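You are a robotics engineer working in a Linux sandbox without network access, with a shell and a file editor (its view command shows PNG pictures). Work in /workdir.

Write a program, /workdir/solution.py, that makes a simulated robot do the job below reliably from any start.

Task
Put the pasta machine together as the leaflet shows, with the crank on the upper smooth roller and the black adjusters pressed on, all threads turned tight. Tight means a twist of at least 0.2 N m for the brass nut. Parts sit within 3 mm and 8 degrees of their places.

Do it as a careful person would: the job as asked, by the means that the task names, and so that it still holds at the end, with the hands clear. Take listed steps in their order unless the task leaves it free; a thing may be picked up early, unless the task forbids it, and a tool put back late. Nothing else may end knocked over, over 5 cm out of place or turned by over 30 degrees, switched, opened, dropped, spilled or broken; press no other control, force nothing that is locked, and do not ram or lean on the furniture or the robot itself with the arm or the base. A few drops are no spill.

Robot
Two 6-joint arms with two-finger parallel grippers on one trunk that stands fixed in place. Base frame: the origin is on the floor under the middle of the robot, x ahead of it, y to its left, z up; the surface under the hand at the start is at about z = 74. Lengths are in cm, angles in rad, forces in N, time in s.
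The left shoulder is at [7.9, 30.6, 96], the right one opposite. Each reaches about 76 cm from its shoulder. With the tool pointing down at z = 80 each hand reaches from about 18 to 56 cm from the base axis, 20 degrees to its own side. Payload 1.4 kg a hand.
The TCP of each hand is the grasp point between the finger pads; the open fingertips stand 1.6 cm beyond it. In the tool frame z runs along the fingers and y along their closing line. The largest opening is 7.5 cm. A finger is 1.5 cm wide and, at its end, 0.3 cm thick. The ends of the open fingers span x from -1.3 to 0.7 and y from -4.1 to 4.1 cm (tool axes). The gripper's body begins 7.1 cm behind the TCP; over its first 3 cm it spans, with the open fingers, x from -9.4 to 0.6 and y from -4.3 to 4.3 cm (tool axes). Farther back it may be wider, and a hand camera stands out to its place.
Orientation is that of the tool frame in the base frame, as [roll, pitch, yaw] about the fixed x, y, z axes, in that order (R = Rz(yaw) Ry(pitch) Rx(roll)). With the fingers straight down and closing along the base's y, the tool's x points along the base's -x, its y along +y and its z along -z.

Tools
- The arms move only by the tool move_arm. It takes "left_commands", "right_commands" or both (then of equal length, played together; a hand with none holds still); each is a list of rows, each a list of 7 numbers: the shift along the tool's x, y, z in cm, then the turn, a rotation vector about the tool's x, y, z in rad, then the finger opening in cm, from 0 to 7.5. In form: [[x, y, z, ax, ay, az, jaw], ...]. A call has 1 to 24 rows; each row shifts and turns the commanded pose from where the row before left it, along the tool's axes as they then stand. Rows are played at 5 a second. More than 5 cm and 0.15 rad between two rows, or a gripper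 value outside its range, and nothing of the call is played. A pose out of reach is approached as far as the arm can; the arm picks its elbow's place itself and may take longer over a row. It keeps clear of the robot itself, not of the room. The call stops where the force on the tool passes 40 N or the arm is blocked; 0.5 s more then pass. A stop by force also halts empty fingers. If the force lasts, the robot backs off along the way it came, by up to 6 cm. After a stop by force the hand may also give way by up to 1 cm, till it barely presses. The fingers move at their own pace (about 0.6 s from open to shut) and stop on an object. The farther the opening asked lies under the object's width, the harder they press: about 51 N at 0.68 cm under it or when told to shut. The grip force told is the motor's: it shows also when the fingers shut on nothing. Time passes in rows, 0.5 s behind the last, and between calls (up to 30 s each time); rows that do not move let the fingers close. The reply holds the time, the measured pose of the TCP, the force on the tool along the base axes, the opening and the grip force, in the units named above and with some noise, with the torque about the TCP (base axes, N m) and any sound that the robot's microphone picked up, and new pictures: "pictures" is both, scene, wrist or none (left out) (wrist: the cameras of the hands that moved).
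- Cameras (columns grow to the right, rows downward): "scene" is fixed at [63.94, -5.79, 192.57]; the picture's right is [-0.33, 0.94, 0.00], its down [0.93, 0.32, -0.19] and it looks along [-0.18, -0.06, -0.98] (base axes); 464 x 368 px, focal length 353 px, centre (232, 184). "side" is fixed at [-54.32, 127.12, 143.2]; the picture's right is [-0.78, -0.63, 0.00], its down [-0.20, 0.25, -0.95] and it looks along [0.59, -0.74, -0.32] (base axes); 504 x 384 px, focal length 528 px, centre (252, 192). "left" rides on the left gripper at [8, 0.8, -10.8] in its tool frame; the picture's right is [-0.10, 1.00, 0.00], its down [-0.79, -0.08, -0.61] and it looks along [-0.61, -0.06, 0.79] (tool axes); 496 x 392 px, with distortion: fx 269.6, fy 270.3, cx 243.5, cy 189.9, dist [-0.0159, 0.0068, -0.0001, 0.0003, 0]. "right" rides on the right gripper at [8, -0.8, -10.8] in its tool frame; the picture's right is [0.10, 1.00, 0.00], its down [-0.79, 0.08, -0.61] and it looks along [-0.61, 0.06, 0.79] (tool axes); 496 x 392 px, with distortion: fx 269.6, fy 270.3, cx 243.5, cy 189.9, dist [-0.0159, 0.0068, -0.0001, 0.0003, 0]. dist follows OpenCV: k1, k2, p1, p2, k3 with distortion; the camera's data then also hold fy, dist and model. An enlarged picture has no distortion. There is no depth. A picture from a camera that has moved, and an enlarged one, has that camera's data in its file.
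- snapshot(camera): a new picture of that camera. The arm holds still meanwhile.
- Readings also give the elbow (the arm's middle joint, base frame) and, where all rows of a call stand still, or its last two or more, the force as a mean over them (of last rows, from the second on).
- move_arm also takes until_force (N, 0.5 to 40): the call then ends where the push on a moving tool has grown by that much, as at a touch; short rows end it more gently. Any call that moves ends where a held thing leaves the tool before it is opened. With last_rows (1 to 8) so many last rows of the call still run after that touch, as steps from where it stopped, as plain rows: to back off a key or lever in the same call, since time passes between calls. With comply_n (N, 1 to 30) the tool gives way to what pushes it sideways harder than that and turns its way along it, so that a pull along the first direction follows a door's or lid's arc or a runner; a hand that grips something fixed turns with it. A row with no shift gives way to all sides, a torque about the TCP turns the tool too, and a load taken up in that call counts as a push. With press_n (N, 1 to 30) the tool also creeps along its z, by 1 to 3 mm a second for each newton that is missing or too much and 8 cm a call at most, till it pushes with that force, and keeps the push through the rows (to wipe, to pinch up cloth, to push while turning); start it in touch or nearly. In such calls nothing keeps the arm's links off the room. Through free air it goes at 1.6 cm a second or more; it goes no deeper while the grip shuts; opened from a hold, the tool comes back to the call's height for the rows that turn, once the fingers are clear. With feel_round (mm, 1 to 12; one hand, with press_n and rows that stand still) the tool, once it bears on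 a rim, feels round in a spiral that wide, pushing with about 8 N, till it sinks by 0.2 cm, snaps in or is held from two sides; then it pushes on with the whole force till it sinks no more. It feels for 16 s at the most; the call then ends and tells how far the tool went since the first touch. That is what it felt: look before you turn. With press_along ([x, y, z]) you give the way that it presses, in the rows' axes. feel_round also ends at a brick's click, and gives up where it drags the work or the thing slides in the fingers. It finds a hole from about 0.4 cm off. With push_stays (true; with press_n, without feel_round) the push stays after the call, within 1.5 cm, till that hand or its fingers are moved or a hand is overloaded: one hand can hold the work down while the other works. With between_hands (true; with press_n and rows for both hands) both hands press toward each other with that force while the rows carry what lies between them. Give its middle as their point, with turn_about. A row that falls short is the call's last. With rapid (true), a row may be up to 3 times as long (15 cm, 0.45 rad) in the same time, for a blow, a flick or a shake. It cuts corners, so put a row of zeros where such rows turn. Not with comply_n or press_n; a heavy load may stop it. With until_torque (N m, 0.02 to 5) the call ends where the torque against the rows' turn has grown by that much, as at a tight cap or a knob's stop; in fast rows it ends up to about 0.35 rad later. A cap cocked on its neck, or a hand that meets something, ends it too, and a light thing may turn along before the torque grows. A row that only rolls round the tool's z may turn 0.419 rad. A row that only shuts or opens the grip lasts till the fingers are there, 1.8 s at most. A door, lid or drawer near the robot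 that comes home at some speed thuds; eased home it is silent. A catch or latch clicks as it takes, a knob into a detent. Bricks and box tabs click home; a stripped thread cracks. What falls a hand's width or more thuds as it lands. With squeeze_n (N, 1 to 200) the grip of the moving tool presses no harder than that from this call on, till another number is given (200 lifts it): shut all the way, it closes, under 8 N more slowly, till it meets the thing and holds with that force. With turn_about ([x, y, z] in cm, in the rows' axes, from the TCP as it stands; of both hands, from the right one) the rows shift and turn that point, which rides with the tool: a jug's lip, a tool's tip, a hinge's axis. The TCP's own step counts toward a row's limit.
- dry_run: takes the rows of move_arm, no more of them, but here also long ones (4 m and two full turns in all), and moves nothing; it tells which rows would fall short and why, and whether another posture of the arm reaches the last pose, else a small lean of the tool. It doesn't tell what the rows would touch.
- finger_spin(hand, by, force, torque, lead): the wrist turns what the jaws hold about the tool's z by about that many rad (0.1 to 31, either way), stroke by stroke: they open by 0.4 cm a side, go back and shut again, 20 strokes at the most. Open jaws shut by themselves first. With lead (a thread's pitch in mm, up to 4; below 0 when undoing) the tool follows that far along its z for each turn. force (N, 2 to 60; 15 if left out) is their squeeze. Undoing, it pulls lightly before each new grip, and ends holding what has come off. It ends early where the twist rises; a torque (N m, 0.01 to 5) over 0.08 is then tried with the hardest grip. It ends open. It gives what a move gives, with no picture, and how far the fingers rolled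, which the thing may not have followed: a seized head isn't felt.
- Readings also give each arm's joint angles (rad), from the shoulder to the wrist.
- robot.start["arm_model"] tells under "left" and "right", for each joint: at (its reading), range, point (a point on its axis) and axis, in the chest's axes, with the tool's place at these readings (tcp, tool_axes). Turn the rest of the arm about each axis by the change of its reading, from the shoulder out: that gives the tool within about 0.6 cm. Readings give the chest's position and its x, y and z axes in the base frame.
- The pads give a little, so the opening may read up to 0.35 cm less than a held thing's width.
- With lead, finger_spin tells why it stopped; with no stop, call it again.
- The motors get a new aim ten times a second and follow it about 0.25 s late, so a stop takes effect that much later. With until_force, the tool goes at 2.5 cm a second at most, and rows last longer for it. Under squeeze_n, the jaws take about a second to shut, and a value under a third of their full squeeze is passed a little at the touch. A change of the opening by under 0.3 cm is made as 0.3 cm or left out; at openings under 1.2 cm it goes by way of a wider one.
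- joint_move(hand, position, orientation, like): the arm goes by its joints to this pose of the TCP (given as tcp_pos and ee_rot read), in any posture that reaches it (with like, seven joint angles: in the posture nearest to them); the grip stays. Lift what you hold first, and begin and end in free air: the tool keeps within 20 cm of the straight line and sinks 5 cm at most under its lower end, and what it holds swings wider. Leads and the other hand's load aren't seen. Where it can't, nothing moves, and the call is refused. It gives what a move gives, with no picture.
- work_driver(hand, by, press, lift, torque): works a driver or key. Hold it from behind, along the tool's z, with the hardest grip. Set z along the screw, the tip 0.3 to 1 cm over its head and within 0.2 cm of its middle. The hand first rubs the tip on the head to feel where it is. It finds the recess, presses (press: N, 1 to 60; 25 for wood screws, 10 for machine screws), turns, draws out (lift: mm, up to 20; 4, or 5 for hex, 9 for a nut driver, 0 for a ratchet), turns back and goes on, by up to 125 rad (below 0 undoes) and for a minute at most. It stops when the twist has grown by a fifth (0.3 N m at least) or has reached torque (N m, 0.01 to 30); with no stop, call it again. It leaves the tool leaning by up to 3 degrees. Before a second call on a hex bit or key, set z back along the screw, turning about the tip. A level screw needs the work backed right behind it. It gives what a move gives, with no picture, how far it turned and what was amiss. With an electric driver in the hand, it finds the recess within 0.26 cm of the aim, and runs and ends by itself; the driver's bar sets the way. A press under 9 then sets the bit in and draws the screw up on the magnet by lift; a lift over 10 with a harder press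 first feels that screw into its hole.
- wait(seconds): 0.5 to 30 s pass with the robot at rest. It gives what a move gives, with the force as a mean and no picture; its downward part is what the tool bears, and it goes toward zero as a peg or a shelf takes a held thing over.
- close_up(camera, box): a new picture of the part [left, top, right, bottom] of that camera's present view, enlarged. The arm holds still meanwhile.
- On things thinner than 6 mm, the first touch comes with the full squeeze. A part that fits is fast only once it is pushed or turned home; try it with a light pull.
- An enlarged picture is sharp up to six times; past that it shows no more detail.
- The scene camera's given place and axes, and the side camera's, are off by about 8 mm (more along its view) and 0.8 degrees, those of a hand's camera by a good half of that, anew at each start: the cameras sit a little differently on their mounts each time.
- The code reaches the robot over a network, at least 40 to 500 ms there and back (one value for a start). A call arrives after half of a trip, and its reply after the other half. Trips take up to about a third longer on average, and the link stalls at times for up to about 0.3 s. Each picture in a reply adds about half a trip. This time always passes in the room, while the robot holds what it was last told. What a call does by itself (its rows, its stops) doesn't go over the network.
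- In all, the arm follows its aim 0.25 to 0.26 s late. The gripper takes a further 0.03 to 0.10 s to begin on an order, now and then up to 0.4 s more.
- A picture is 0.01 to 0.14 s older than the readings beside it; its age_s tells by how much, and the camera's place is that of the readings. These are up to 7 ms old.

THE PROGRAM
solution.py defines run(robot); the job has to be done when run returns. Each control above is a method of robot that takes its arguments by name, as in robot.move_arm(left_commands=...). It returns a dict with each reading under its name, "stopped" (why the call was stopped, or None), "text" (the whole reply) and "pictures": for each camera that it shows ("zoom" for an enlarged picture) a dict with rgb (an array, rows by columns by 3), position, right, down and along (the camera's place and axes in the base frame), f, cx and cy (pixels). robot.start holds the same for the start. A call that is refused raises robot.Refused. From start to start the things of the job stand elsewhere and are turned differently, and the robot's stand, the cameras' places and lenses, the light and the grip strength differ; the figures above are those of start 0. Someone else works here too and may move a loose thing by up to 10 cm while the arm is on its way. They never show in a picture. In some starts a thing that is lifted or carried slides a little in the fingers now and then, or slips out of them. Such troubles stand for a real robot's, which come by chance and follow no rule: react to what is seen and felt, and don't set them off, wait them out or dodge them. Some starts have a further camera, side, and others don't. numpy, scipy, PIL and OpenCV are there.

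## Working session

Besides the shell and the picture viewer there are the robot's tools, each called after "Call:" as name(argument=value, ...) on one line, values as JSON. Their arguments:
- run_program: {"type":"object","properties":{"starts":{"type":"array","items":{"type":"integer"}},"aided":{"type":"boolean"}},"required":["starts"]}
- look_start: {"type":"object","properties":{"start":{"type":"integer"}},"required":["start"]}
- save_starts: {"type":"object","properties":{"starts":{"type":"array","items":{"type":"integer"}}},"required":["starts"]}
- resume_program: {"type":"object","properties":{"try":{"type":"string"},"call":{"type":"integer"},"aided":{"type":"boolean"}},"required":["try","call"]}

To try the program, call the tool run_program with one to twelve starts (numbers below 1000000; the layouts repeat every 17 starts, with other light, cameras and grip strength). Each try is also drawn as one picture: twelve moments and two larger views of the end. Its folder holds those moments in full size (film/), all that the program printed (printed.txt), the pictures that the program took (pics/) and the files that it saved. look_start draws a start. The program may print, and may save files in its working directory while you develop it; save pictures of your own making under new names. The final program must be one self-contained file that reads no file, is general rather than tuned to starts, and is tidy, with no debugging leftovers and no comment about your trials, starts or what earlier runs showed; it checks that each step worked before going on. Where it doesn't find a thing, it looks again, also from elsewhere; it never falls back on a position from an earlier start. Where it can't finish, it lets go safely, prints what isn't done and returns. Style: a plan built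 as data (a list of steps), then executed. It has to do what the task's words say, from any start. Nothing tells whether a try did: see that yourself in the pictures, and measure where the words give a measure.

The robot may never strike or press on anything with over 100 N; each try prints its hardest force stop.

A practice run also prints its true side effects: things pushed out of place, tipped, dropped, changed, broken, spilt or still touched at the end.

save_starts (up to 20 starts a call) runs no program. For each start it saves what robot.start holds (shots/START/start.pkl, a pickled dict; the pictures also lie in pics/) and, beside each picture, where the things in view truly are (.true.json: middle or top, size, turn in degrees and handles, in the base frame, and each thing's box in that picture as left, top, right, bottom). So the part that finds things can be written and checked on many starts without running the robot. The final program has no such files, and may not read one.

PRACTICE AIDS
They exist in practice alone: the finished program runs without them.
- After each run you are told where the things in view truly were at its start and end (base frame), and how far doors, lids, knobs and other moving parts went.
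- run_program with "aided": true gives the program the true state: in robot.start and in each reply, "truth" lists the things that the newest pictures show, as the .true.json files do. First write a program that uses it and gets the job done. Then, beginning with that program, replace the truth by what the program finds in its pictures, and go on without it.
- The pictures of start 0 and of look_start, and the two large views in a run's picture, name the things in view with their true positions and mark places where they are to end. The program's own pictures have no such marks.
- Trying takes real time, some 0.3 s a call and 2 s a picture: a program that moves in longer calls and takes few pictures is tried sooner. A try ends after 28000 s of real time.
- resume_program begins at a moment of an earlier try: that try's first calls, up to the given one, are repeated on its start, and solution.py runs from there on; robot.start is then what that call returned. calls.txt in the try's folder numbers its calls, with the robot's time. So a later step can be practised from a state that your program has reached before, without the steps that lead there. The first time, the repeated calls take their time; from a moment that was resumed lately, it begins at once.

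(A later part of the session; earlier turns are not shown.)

View /workdir/runs/059_start2/film.png

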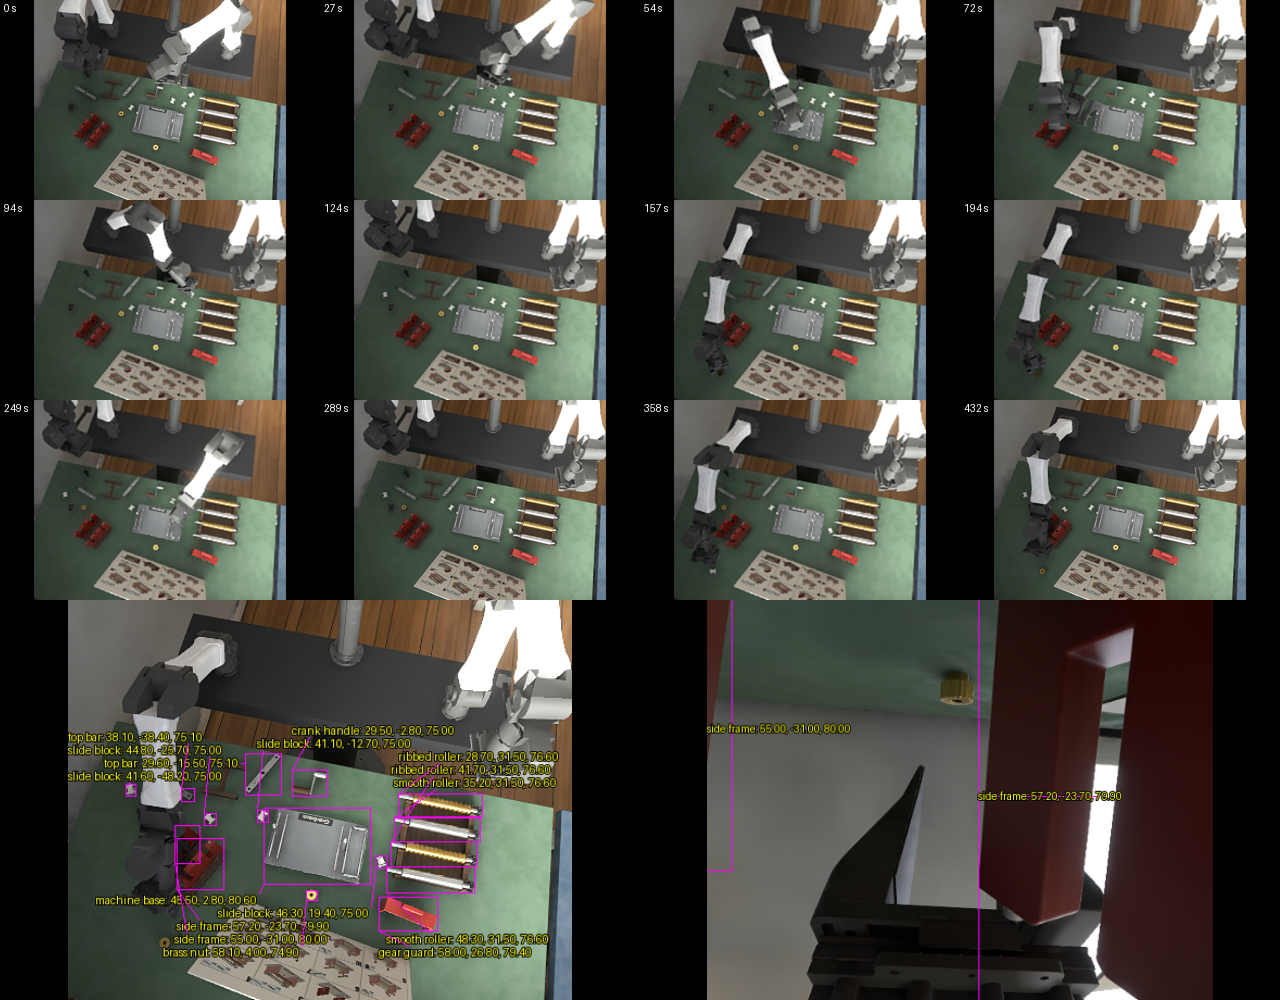

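```bash
cd /workdir; wc -l src/*.py; cat src/l_plan.py
```

```text
    86 src/a_geom.py
    87 src/b_kin.py
   188 src/c_shape.py
    48 src/c_tground.py
   117 src/d_parts.py
    44 src/d_tool.py
   355 src/e_view.py
   238 src/f_find.py
   165 src/g_kinds.py
   113 src/h_calib.py
   228 src/i_arm.py
   383 src/j_world.py
   223 src/k_motion.py
   193 src/l_plan.py
   206 src/m_handle.py
   384 src/m_seat.py
   112 src/m_thread.py
    73 src/m_tpress.py
   129 src/n_job.py
   100 src/o_run.py
  3472 total
# ---------------------------------------------------------------- choosing hands, grips and places to regrip

STAND_OFF, RELEASE = 4.5, 0.6


class Station:
    """A place of a part, the way by which it comes or leaves, and what each hand's grips cost there.

    With a holder, the only grip is the one that this arm has on the part."""

    def __init__(self, world, thing, T, way=(0, 0, 2.5), final=False, watched=False, most_lean=math.pi, holder=None, fee=0.0):
        kind = thing.kind
        self.world, self.thing, self.way, self.final, self.watched, self.fee = world, thing, np.array(way, float), final, watched, fee
        self.grips = [Grip(inv(holder.grasp), holder.width, holder.gripped.slack, 0.0, holder.gripped.poor, None)] if holder else kind.grips
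        self.poses = world.raised(kind.shape, T) @ kind.twins[::max(1, len(kind.twins) // 36)]
        self.tools = self.poses[:, None] @ np.array([g.T for g in self.grips])
        flat = self.tools.reshape(-1, 4, 4)
        lean = np.arccos(np.clip(-flat[:, :3, 2] @ unit(way), -1, 1))
        self.openings = np.array([g.width + (RELEASE if final else g.slack) for g in self.grips])
        openings = np.tile(self.openings, len(self.poses))
        self.costs = np.full((2, len(flat)), np.inf)
        for h, arm in enumerate(world.arms.values()):
            chosen, margin = np.flatnonzero((flat[:, 2, 2] < 0.1) & (lean < most_lean) & (holder in (None, arm))), np.inf
            chosen = chosen[arm.lowest(flat[chosen], openings[chosen]) > world.level + 0.05]
            if watched:
                chosen = chosen[world.shows_machine(arm, flat[chosen] + pose(way) - np.eye(4))]
            for stage in (np.eye(4), shift(z=-STAND_OFF), None):
                tools = flat[chosen] + pose(way) - np.eye(4) if stage is None else flat[chosen] @ stage
                q, here, _ = arm.kin.solve(tools)
                margin = np.minimum(margin, here)
                good = margin > 0.02
                chosen, margin, q = chosen[good], margin[good], q[good]
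            stretch = np.maximum(0, 1.15 - q[:, 2]) ** 2 * (40 if final else 10)
            grazing = np.maximum(0, 0.42 - flat[chosen, 2, :3] @ unit(arm.mount[:3, 3])) ** 2 * 20 * kind.shape.radius * watched
            self.costs[h, chosen] = 0.35 / (margin + 0.02) + 0.6 * (q[:, 4] - QUARTER) ** 2 + 0.6 * lean[chosen] ** 2 + stretch + grazing
            for tool in [tool for hand, tool in world.letdowns if hand is arm]:
                unlike = np.linalg.norm(flat[:, :3, 3] - tool[:3, 3], axis=1) / 2 + np.linalg.norm(flat[:, :3, :3] - tool[:3, :3], axis=(1, 2))
                self.costs[h] += 8 * np.exp(-unlike ** 2)
        self.costs = self.costs.reshape(2, *self.tools.shape[:2]) + [np.inf if final and g.poor else 0 for g in self.grips]
        self.checked = np.zeros(self.costs.shape, bool)

    @property
    def best(self):
        """The cost of each hand and grip, with the part in its handiest turn."""
        return self.costs.min(1).ravel()

    def check(self, solids, entries):
        """Adds the price of tight room, or rules out what would touch something, for (hand, twin, grip) entries."""
        for h, opening in {(h, self.openings[g]) for h, _, g in entries}:
            t, g = np.array([(t, g) for hand, t, g in entries if hand == h and self.openings[g] == opening]).T
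            tools, arm = self.tools[t, g], self.world.arms[HANDS[h]]
            room = clearance(self.world, arm, tools, opening, solids)
            free = np.flatnonzero(room > 0.03)
            for share in (0.25, 0.6, 1.0) * bool(len(free)):
                backed, lifted = tools[free] @ shift(z=-share * STAND_OFF), tools[free] + pose(share * self.way) - np.eye(4)
                room[free] = np.minimum.reduce([room[free], clearance(self.world, arm, backed, opening, solids),
                                                clearance(self.world, arm, lifted, opening - RELEASE, solids)])
            eyes = (tools @ shift(z=-STAND_OFF) @ arm.mount)[:, :3, 3]
            blind = solids.hidden(apply(self.poses[0], self.thing.shape.centre), eyes) & (not self.final)
            self.costs[h, t, g] += np.where(room > 0.03, 0.6 / (np.maximum(room, 0) + 0.1) + 6 * blind, np.inf)
            self.checked[h, t, g] = True

    def confirm(self, solids, column):
        """Checks one hand and grip; tells whether its cost stands."""
        h, g = divmod(column, len(self.grips))
        t = self.costs[h, :, g].argmin()
        if self.checked[h, t, g]:
            above = lambda T: moved(T, self.way)
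            if self.watched and not self.world.sees_machine(self.world.arms[HANDS[h]], above(self.tools[t, g]), self.thing.shape,
                                                            above(self.poses[t]), self.grips[g].width):
                self.costs[h, t, g] = np.inf
            return bool(np.isfinite(self.costs[h, t, g]))
        open_ones = np.argwhere(np.isfinite(self.costs) & ~self.checked)
        order = np.argsort(self.costs[tuple(open_ones.T)] - 100 * ((open_ones[:, 0] == h) & (open_ones[:, 2] == g)))
        self.check(solids, open_ones[order[:40]].tolist())
        return False

    def least_cost(self, solids):
        """The cost of the best grip that works here."""
        prices = np.tile([g.cost for g in self.grips], 2)
        while np.isfinite(self.best.min()) and not self.confirm(solids, (self.best + prices).argmin()):
            pass
        return (self.best + prices).min()

    def is_open(self, solids):
        return np.isfinite(self.least_cost(solids))

    def choice(self, column):
        """The arm, the part's pose and the grip."""
        h, g = divmod(column, len(self.grips))
        return self.world.arms[HANDS[h]], self.poses[self.costs[h, :, g].argmin()], self.grips[g]


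class Floor(Chart):
    """For each point of the table, how far it is from all that stands there and from the table's edge."""

    def __init__(self, world, placed, reserved=()):
        free = np.zeros(self.SIZE, np.uint8)
        self.paint(free, world.outline, 1)
        for points in [apply(T, hull) for shape, T in placed for hull in shape.hulls] + list(reserved):
            self.paint(free, points, 0)
        self.free = ndimage.distance_transform_edt(free) * self.CELL

    def room(self, points):
        return self.read(self.free, points)


def free_spots(world, thing, spared=(), **options):
    """Stations on free patches of the table, in each way of resting and in many headings."""
    floor = Floor(world, world.placed([thing]), spared)
    grid = np.array([(x, y, 0) for x in np.arange(23, 60, 1.5) for y in np.arange(-48, 48.1, 1.5)])
    areas = np.digitize(grid[:, 1], (-25, -10, 0, 10, 25)) + 6 * (grid[:, 0] > 42)
    reach = np.min([np.linalg.norm(grid[:, :2] - arm.kin.root[:2], axis=1) for arm in world.arms.values()], 0)
    brink = 0.12 * np.maximum(0, 9 + 0.6 * thing.shape.radius - world.inland(grid)) ** 2
    spots = []
    usual = [rest for k, rest in enumerate(thing.kind.rests) if not (k and rest.fee)]
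    for rest in usual if thing.kind.rest_of(thing.T) in usual else thing.kind.rests:
        for yaw in np.arange(max(1, round(rest.turns / DEG / 30))) * 30 * DEG:
            T = turn(EZ, yaw) @ rest.down
            T = moved(T, (*-apply(T, thing.shape.centre)[:2], world.level))
            room = floor.room(grid[:, None] + apply(T, thing.shape.outline)).min(1)
            fees = np.where(room > 1.6, 4 / np.minimum(room + 1e-3, 6) + 0.03 * np.abs(reach - 38) + brink, np.inf)
            for area in range(12):
                k = np.where(areas == area, fees, np.inf).argmin()
                if areas[k] == area and np.isfinite(fees[k]):
                    spots.append(Station(world, thing, moved(T, grid[k]), fee=fees[k] + rest.fee, **options))
    return spots


def cheapest_chain(start, spots, goals, solids, hop=5.0):
    """Hops (from, column, to) that take a part from the start to a goal, by way of spots on the table if need be."""
    prices = np.tile([g.cost for g in start.grips], 2)
    stations = spots + goals
    table = np.array([s.best for s in stations])
    fees = np.array([s.fee for s in stations]) + hop
    for _ in range(400):
        leave, trail, best = (start.best + prices)[None], [], (np.inf, None)
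        for _ in range(4 if spots else 1):
            origin, cheapest = leave.argmin(0), leave.min(0)
            arrive = table + cheapest + fees[:, None]
            trail.append((origin, arrive.argmin(1)))
            total = arrive.min(1)
            k = len(spots) + total[len(spots):].argmin()
            if total[k] < best[0]:
                best = (total[k], k, len(trail))
            leave = total[:len(spots), None] + table[:len(spots)] + prices
        if best[1] is None:
            return None
        chain, k = [], best[1]
        for depth in reversed(range(best[2])):
            column = trail[depth][1][k]
            before = trail[depth][0][column]
            chain.insert(0, (stations[before] if depth else start, column, stations[k]))
            k = before
        sure = [s.confirm(solids, column) for a, column, b in chain for s in (a, b)]
        if all(sure):
            return chain
        for _, _, s in chain:
            table[stations.index(s)] = s.best
    return None


def plan_move(world, thing, goals, spared=()):
    """The hops for a loose thing; goals of None stands for any free spot."""
    solids = world.obstacles([thing])
    start = Station(world, thing, thing.T)
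    if not start.is_open(solids):
        return None
    if goals is None:
        return cheapest_chain(start, [], free_spots(world, thing, world.reserved() + list(spared)), solids)
    return cheapest_chain(start, [], goals, solids) or cheapest_chain(start, free_spots(world, thing), goals, solids)


def handiest(stations, solids):
    """The part's pose at the cheapest open one of these stations, or None."""
    while stations:
        station = min(stations, key=lambda s: s.best.min() + s.fee)
        if not np.isfinite(station.best.min()):
            break
        if station.confirm(solids, station.best.argmin()):
            return station.choice(station.best.argmin())[1]
    return None


def blocker_of(world, thing):
    """A part that keeps the hands from this one, or None."""
    near = sorted((t for t in world.loose() if t is not thing and t.kind.grips and t.shifts < 3), key=lambda t: np.linalg.norm(t.centre - thing.centre))
    is_open = lambda t, gone: Station(world, t, t.T).is_open(world.obstacles([t, *gone]))
    for count in (1, 2, 3):
        for group in itertools.combinations(near[:5], count):
            if is_open(thing, group):
                return next((t for t in group if is_open(t, ())), None)
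    return None
```

```bash
cd /workdir; cat src/k_motion.py; cat src/o_run.py
```

```text
# ---------------------------------------------------------------- moving about without touching anything

def clearance(world, arm, tools, opening, solids, carried=None):
    """For each tool pose the least distance from arm, hand and carried points to table, things and the other arm."""
    tools = np.reshape(tools, (-1, 4, 4))
    centres, radii = arm.balls(tools, opening)
    own = np.inf
    if carried is not None:
        points = carried @ tools[:, :3, :3].transpose(0, 2, 1) + tools[:, None, :3, 3]
        own = np.linalg.norm(points[:, :, None] - centres[:, None, radii == LINK_RADIUS][:, :, :5], axis=3).min((1, 2)) - LINK_RADIUS - 1
        centres, radii = np.concatenate([centres, points], 1), np.concatenate([radii, np.full(len(carried), 0.3)])
    right, left = world.sides
    room = np.minimum.reduce([centres[..., 2] - world.level, centres[..., 1] - right, left - centres[..., 1]]) - radii
    small = radii < 2
    for chosen, within in ((small, 4.5), (~small, 8.0)):
        points = centres[:, chosen].reshape(-1, 3)
        distance = solids.distance(points, within).reshape(len(tools), -1) - radii[chosen]
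        room[:, chosen] = np.minimum(room[:, chosen], distance)
    return np.minimum(room.min(1), own)


def arm_room(arm, tools):
    other = arm.partner
    mine, radii = arm.balls(tools, arm.width)
    theirs, sizes = other.balls(other.tool, other.width)
    a, b = radii > 1.1, sizes > 1.1
    apart = np.linalg.norm(mine[:, a, None] - theirs[0, b], axis=3) - radii[a, None] - sizes[b]
    return apart.min((1, 2))


def joint_path(arm, corners, pace=1.0):
    """Joint angles row by row along straight pieces, gentle at both ends."""
    dense = np.vstack([np.linspace(a, b, 12, endpoint=False) for a, b in zip(corners, corners[1:])] + [corners[-1]])
    poses = [arm.kin.forward(q) for q in dense]
    rows = np.cumsum([0] + [max(d / 3.6, a / 0.125, 1e-9) for d, a in map(gap, poses, poses[1:])]) / pace
    ease = np.array([0.25, 0.85])
    marks = np.concatenate([ease, np.linspace(0.85, rows[-1] - 0.85, math.ceil(rows[-1] - 1.7) + 1)[1:-1], rows[-1] - ease[::-1], rows[-1:]]) \
        if rows[-1] > 2.2 else rows[-1] * np.array([0.15, 0.5, 0.85, 1])
    return np.stack([np.interp(marks, rows, column) for column in dense.T], 1)


def route(world, arm, goal, opening, inland=None, slant=0.0):
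    """Corners in joint space of a way to the goal that keeps clear of everything, or None.

    With inland, a held part stays that far inside the table's edge, or as far as it is at the ends of the way.
    With slant, it leaves the edge behind by so much for each centimetre that it rises."""
    start, end = arm.q, arm.kin.solve(goal)[0][0]
    solids = world.obstacles()
    carried = apply(arm.grasp, arm.held.shape.outline) if arm.held else None
    room = lambda tools: np.minimum(clearance(world, arm, tools, opening, solids, carried), arm_room(arm, tools) - 2)
    ends = np.array([arm.tool, goal])
    slack = room(ends) - 0.25
    depth = lambda tools: world.inland((tools @ arm.grasp @ pose(arm.held.shape.centre))[:, :3, 3]).min()
    inland = inland and min(inland, depth(ends) - 1.5)

    def drawn_off(q, back, height):
        T = arm.kin.forward(q) @ shift(z=-back)
        rise = height * EZ + (slant and world.inward(T[:3, 3]) * np.clip(14 - depth(T[None]), 0, slant * height))
        straight, margin, _ = arm.kin.solve(np.array([moved(T, rise), T]))
        if margin[0] > 0.03 or margin[1] < 0:
            return np.clip(straight[0], *arm.kin.limits.T)
        return straight[1] - np.eye(6)[1] * height / max(30.0, np.linalg.norm(T[:2, 3] - arm.kin.root[:2]))

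    def is_clear(a, b, gain=0.08):
        """Whether a straight piece has room, which has to grow by gain with the distance from the way's ends."""
        length = np.abs(b - a) @ (50, 50, 40, 25, 20, 10)
        fine = np.array([d / length for d in (0.35, 0.7, 1.1, 1.6, 2.8, 4.5) if d < length / 2])
        shares = np.concatenate([np.linspace(0, 1, min(2 + int(length / 2), 45)), fine, 1 - fine])
        tools = np.array([arm.kin.forward(a + s * (b - a)) for s in shares])
        away = np.linalg.norm(tools[:, None, :3, 3] - ends[:, :3, 3], axis=2)
        return (inland is None or depth(tools) > inland) and (room(tools) >= np.minimum(2.0, (slack + gain * away).min(1))).all()

    def ways_out(q):
        """Lists of corners that lead from an end of the way into open air, each with its length."""
        ways = []
        for back in (0, 3, 7):
            way = [q, drawn_off(q, back, 0)][:1 + bool(back)]
            if len(way) == 1 or is_clear(*way):
                ways.append((1.5 * back, way))
                for height in (4, 8, 13, 19, 26):
                    way = way + [drawn_off(q, back, height)]
                    if not is_clear(*way[-2:]):
                        break
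                    ways.append((1.5 * back + height, way))
        return ways

    if is_clear(start, end, 0.4):
        return [start, end]
    pairs = sorted(itertools.product(ways_out(start), ways_out(end)), key=lambda pair: pair[0][0] + pair[1][0])
    for gain, ((_, out), (_, back)) in itertools.product((0.4, 0.08), pairs[:25] + pairs[25::5]):
        if is_clear(out[-1], back[-1], gain):
            return out + back[::-1]
    middle = arm.kin.solve(tool_pose(arm.kin.root + ((36, 0, 6) if inland else (26, 0, 8)), 0, 0.3))[0][0]
    halves = []
    for q in (start, end):
        via = np.concatenate([q[:1], middle[1:]])
        halves.append(next((way + [via] for _, way in sorted(ways_out(q), key=lambda item: item[0]) if is_clear(way[-1], via)), None))
    return halves[0] + halves[1][::-1] if all(halves) and is_clear(halves[0][-1], halves[1][-1]) else None


def travel(world, arm, goal, opening=None, rest=1):
    """Takes the hand to a pose through free air; the other arm makes way if it has to."""
    opening = arm.jaw if opening is None else opening
    wide = arm.width if arm.held else max(opening, arm.width)
    steady(world, arm)
    manners = [(9.0, 0.6), (9.0, 0.0), (None, 0.0)][0 if arm.held else 2:]
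    find_way = lambda: next(filter(None, (route(world, arm, goal, wide, *manner) for manner in manners)), None)
    corners = find_way() if arm_room(arm, goal)[0] > 4 or is_parked(arm.partner) else None
    if corners is None and not is_parked(arm.partner):
        park(world, arm.partner)
        corners = find_way()
    if corners is None:
        world.letdowns.append((arm, goal))
    arm.jaw = float(min(opening, WIDEST))
    go_along(world, arm, corners, rest)


class NoWay(Trouble):
    """No route keeps clear of everything."""


def go_along(world, arm, corners, rest=1):
    if corners is None:
        raise NoWay(f"the {arm.hand} arm finds no free way")
    arrived = arm.follow(joint_path(arm, corners), rest=rest)
    check_hold(world, arm)
    if not arrived:
        raise Trouble(f"the {arm.hand} arm was stopped on its way")
    steady(world, arm)


def steady(world, arm):
    """Gives an arm whose commanded pose is in doubt a known one, if it has room for that."""
    carried = apply(arm.grasp, arm.held.shape.outline) if arm.held else None
    if (arm.adrift or arm.calls > 16) and clearance(world, arm, arm.tool, arm.width, world.obstacles(), carried)[0] > 1.2:
        arm.anchor()
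        check_hold(world, arm)


def parking_poses(arm):
    """Poses with the hand drawn in high beside its shoulder."""
    outward = -arm.kin.side
    places = ((0.2, 18), (0.7, 18), (-0.5, 18), (-1.0, 16), (-1.45, 15))
    return [tool_pose(arm.kin.root + (radius * math.cos(a), outward * radius * math.sin(a), 4), outward * a, 0.1) for a, radius in places]


def is_parked(arm):
    return gap(arm.tool, parking_poses(arm)[0])[0] < 3


def park(world, arm):
    if not is_parked(arm):
        steady(world, arm)
        go_along(world, arm, route(world, arm, parking_poses(arm)[0], arm.width))


def clear_the_view(world, unseen):
    """Parks both arms where they hide least from the scene camera, above all of what is unseen; gives what they hide."""
    view = world.expected_view()
    weight = (world.work_area(view) & ~world.work_area(view, 22)) * (1 + 20 * unseen)
    for arm in world.arms.values():
        poses = parking_poses(arm)
        hidden = [(world.arm_mask(view, [(arm, T)]) * weight).sum() + 30 * k for k, T in enumerate(poses)]
        travel(world, arm, poses[np.argmin(hidden + 1e9 * (arm_room(arm, np.array(poses)) < 8))])
    return world.arm_mask(view, [(arm, arm.tool) for arm in world.arms.values()])


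def viewing_poses(world, arm, target, count, near=20, far=36):
    """Random tool poses, well clear of everything, from which the hand's camera sees the target."""
    random = np.random.default_rng(int(arm.reply["time"]))
    sight, tools = arm.mount[:3, :3] @ unit((0, -0.3, 1)), []
    towards = math.atan2(*(target - arm.kin.root)[1::-1])
    for _ in range(count):
        R = tool_pose((0, 0, 0), towards + random.uniform(-1.7, 1.7), random.uniform(-0.7, 0.9), random.uniform(-0.7, 0.7))[:3, :3]
        if (R @ sight)[2] < -0.5:
            tools.append(pose(target - random.uniform(near, far) * R @ sight - R @ arm.mount[:3, 3], R))
    tools = np.array(tools)
    q, margin, _ = arm.kin.solve(tools)
    tools = tools[(margin > 0.15) & (np.abs(q[:, 4] - QUARTER) < 1.0) & (tools[:, 2, 3] > world.level + 14)]
    return tools[np.minimum(clearance(world, arm, tools, arm.width, world.obstacles()), arm_room(arm, tools) - 3) > 2.9] if len(tools) else tools


def look_at_machine(world, arm):
    """Places the machine by a picture of a hand's camera, or else of the scene's."""
    border = 1.0 + 3 * world.calibration.doubt(arm) if arm else 8.0
    return world.sight_machine(arm, world.close_up(arm, apply(world.machine, BASE.shape.corners), border))


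def confirm_machine(world, arm):
    if not look_at_machine(world, arm):
        raise Trouble("the machine is not where it was")


def look_from_elsewhere(world, arm, points, but=()):
    """Takes the hand to a nearby pose from which its camera has a free view of some points from another side."""
    target, solids = points.mean(0), world.obstacles(but)
    tools = next((found for far in (26, 45) if len(found := viewing_poses(world, arm, target, 400, 16, far))), None)
    if tools is None:
        raise Trouble(f"the {arm.hand} hand finds no place to look from")
    eyes = (tools @ arm.mount)[:, :3, 3]
    sides = np.array([unit(eye - target) @ unit(arm.camera[:3, 3] - target) for eye in eyes])
    hidden = np.array([solids.hidden(eye, points) for eye in eyes])
    costs = np.abs(arm.kin.solve(tools)[0] - arm.q).max(1) + 3 * (sides > 0.9) - (eyes[:, 2] - target[2]) / 20 + 6 * hidden.mean(1)
    travel(world, arm, tools[costs.argmin()], rest=2)


def calibrate(world, arm, looks):
    """Looks at the machine from the poses that tell most about the arm's errors."""
    calibration = world.calibration
    park(world, arm.partner)
    tools = list(viewing_poses(world, arm, apply(world.machine, (-1.8, 0, 3)), 500))
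    good = 0
    for _ in range(2 * looks):
        def worth(T):
            q = arm.kin.solve(T)[0][0]
            rows = calibration.hand_rows(arm.hand, arm.kin, q, arm.kin.holding_torque(q), T @ arm.mount)
            return np.linalg.slogdet(calibration.expect(rows) + spread(0.05, 0.1))[1] - 0.5 * np.abs(q - arm.q).max()
        if good == looks or not tools:
            break
        travel(world, arm, tools.pop(int(np.argmax([worth(T) for T in tools]))), rest=2)
        good += look_at_machine(world, arm)
    if good < looks - 1:
        raise Trouble(f"the {arm.hand} hand's camera does not make out the machine")
# ---------------------------------------------------------------- the plan

class Step:
    def __init__(self, goal, action, seat=None):
        self.goal, self.action, self.seat = goal, action, seat

    def take(self, world):
        self.action(world, *([self.seat] if self.seat else []))


def make_plan():
    fastenings = {NUT: ("tighten", tighten), ADJUSTER: ("press home", press_home), CRANK: ("settle", settle_crank)}
    plan = [Step("find the parts", look_over_table),
            Step("learn the errors of the arms", learn_arms),
            Step("bring the base within reach", bring_base_near),
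            Step("gather the far parts", gather)]
    for seat in SEATS:
        plan.append(Step(f"fit {seat.name}", install, seat))
        if seat.kind in fastenings:
            verb, action = fastenings[seat.kind]
            plan.append(Step(f"{verb} {seat.name}", action, seat))
    return plan + [Step("draw the hands back", draw_back)]


def draw_back(world):
    for arm in world.arms.values():
        park(world, arm)


def get_clear(world):
    """Takes the strain off the arms, and empty fingers away from whatever they touch."""
    reply = world.robot.wait(seconds=0.5)
    for arm in world.arms.values():
        arm.note(reply)
        if arm.held and arm.width < 0.25:
            lose(world, arm)
        room = clearance(world, arm, arm.tool, arm.width, world.obstacles())[0]
        if not arm.held and room < 0.5:
            let_go(world, arm, max(arm.jaw, arm.width + RELEASE))
        elif arm.adrift and room < 2:
            arm.glide(moved(arm.tool, (0, 0, 3)), 0.9, free=False)


def give_up(world, left):
    """Puts down what the hands hold, draws them back and says what is not done."""
    try:
        get_clear(world)
        for arm in world.arms.values():
            if arm.held:
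                put_away(world, arm)
        draw_back(world)
    except Exception as trouble:
        print(f"while letting go: {trouble}")
    print("not done: " + "; ".join(step.goal for step in left))


def recover(world, step, setbacks):
    """Gets ready for another try: at first with a held part still in hand, later from fresh looks at table and machine."""
    get_clear(world)
    holders = [arm for arm in world.arms.values() if arm.held]
    if not holders or setbacks > 1 or step.action is not install:
        for arm in holders:
            put_away(world, arm)
        look_over_table(world)
    if setbacks > 1:
        for hand in HANDS:
            world.calibration.unsettle(hand)
        learn_arms(world, 2)


MOST_SETBACKS = 8


def run(robot):
    world, plan = World(robot), make_plan()
    carry_out(world, plan, set())


def carry_out(world, plan, done):
    setbacks, upset = dict.fromkeys(plan, 0), False
    while left := [step for step in plan if step not in done or step.seat not in (None, *world.filled)]:
        step = left[0]
        done -= set(left)
        if setbacks[step] == MOST_SETBACKS:
            return give_up(world, left)
        try:
            if upset:
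                recover(world, step, setbacks[step])
                upset = False
                continue
            trace("STEP", step.goal)
            step.take(world)
            done.add(step)
            checkpoint(world, [plan.index(s) for s in done])
        except Exception as trouble:
            print(f"{step.goal}: {trouble}")
            trace("TROUBLE", trouble, "" if isinstance(trouble, Trouble) else traceback.format_exc())
            setbacks[step] += 1
            upset = True
    print("the pasta machine is put together")
```

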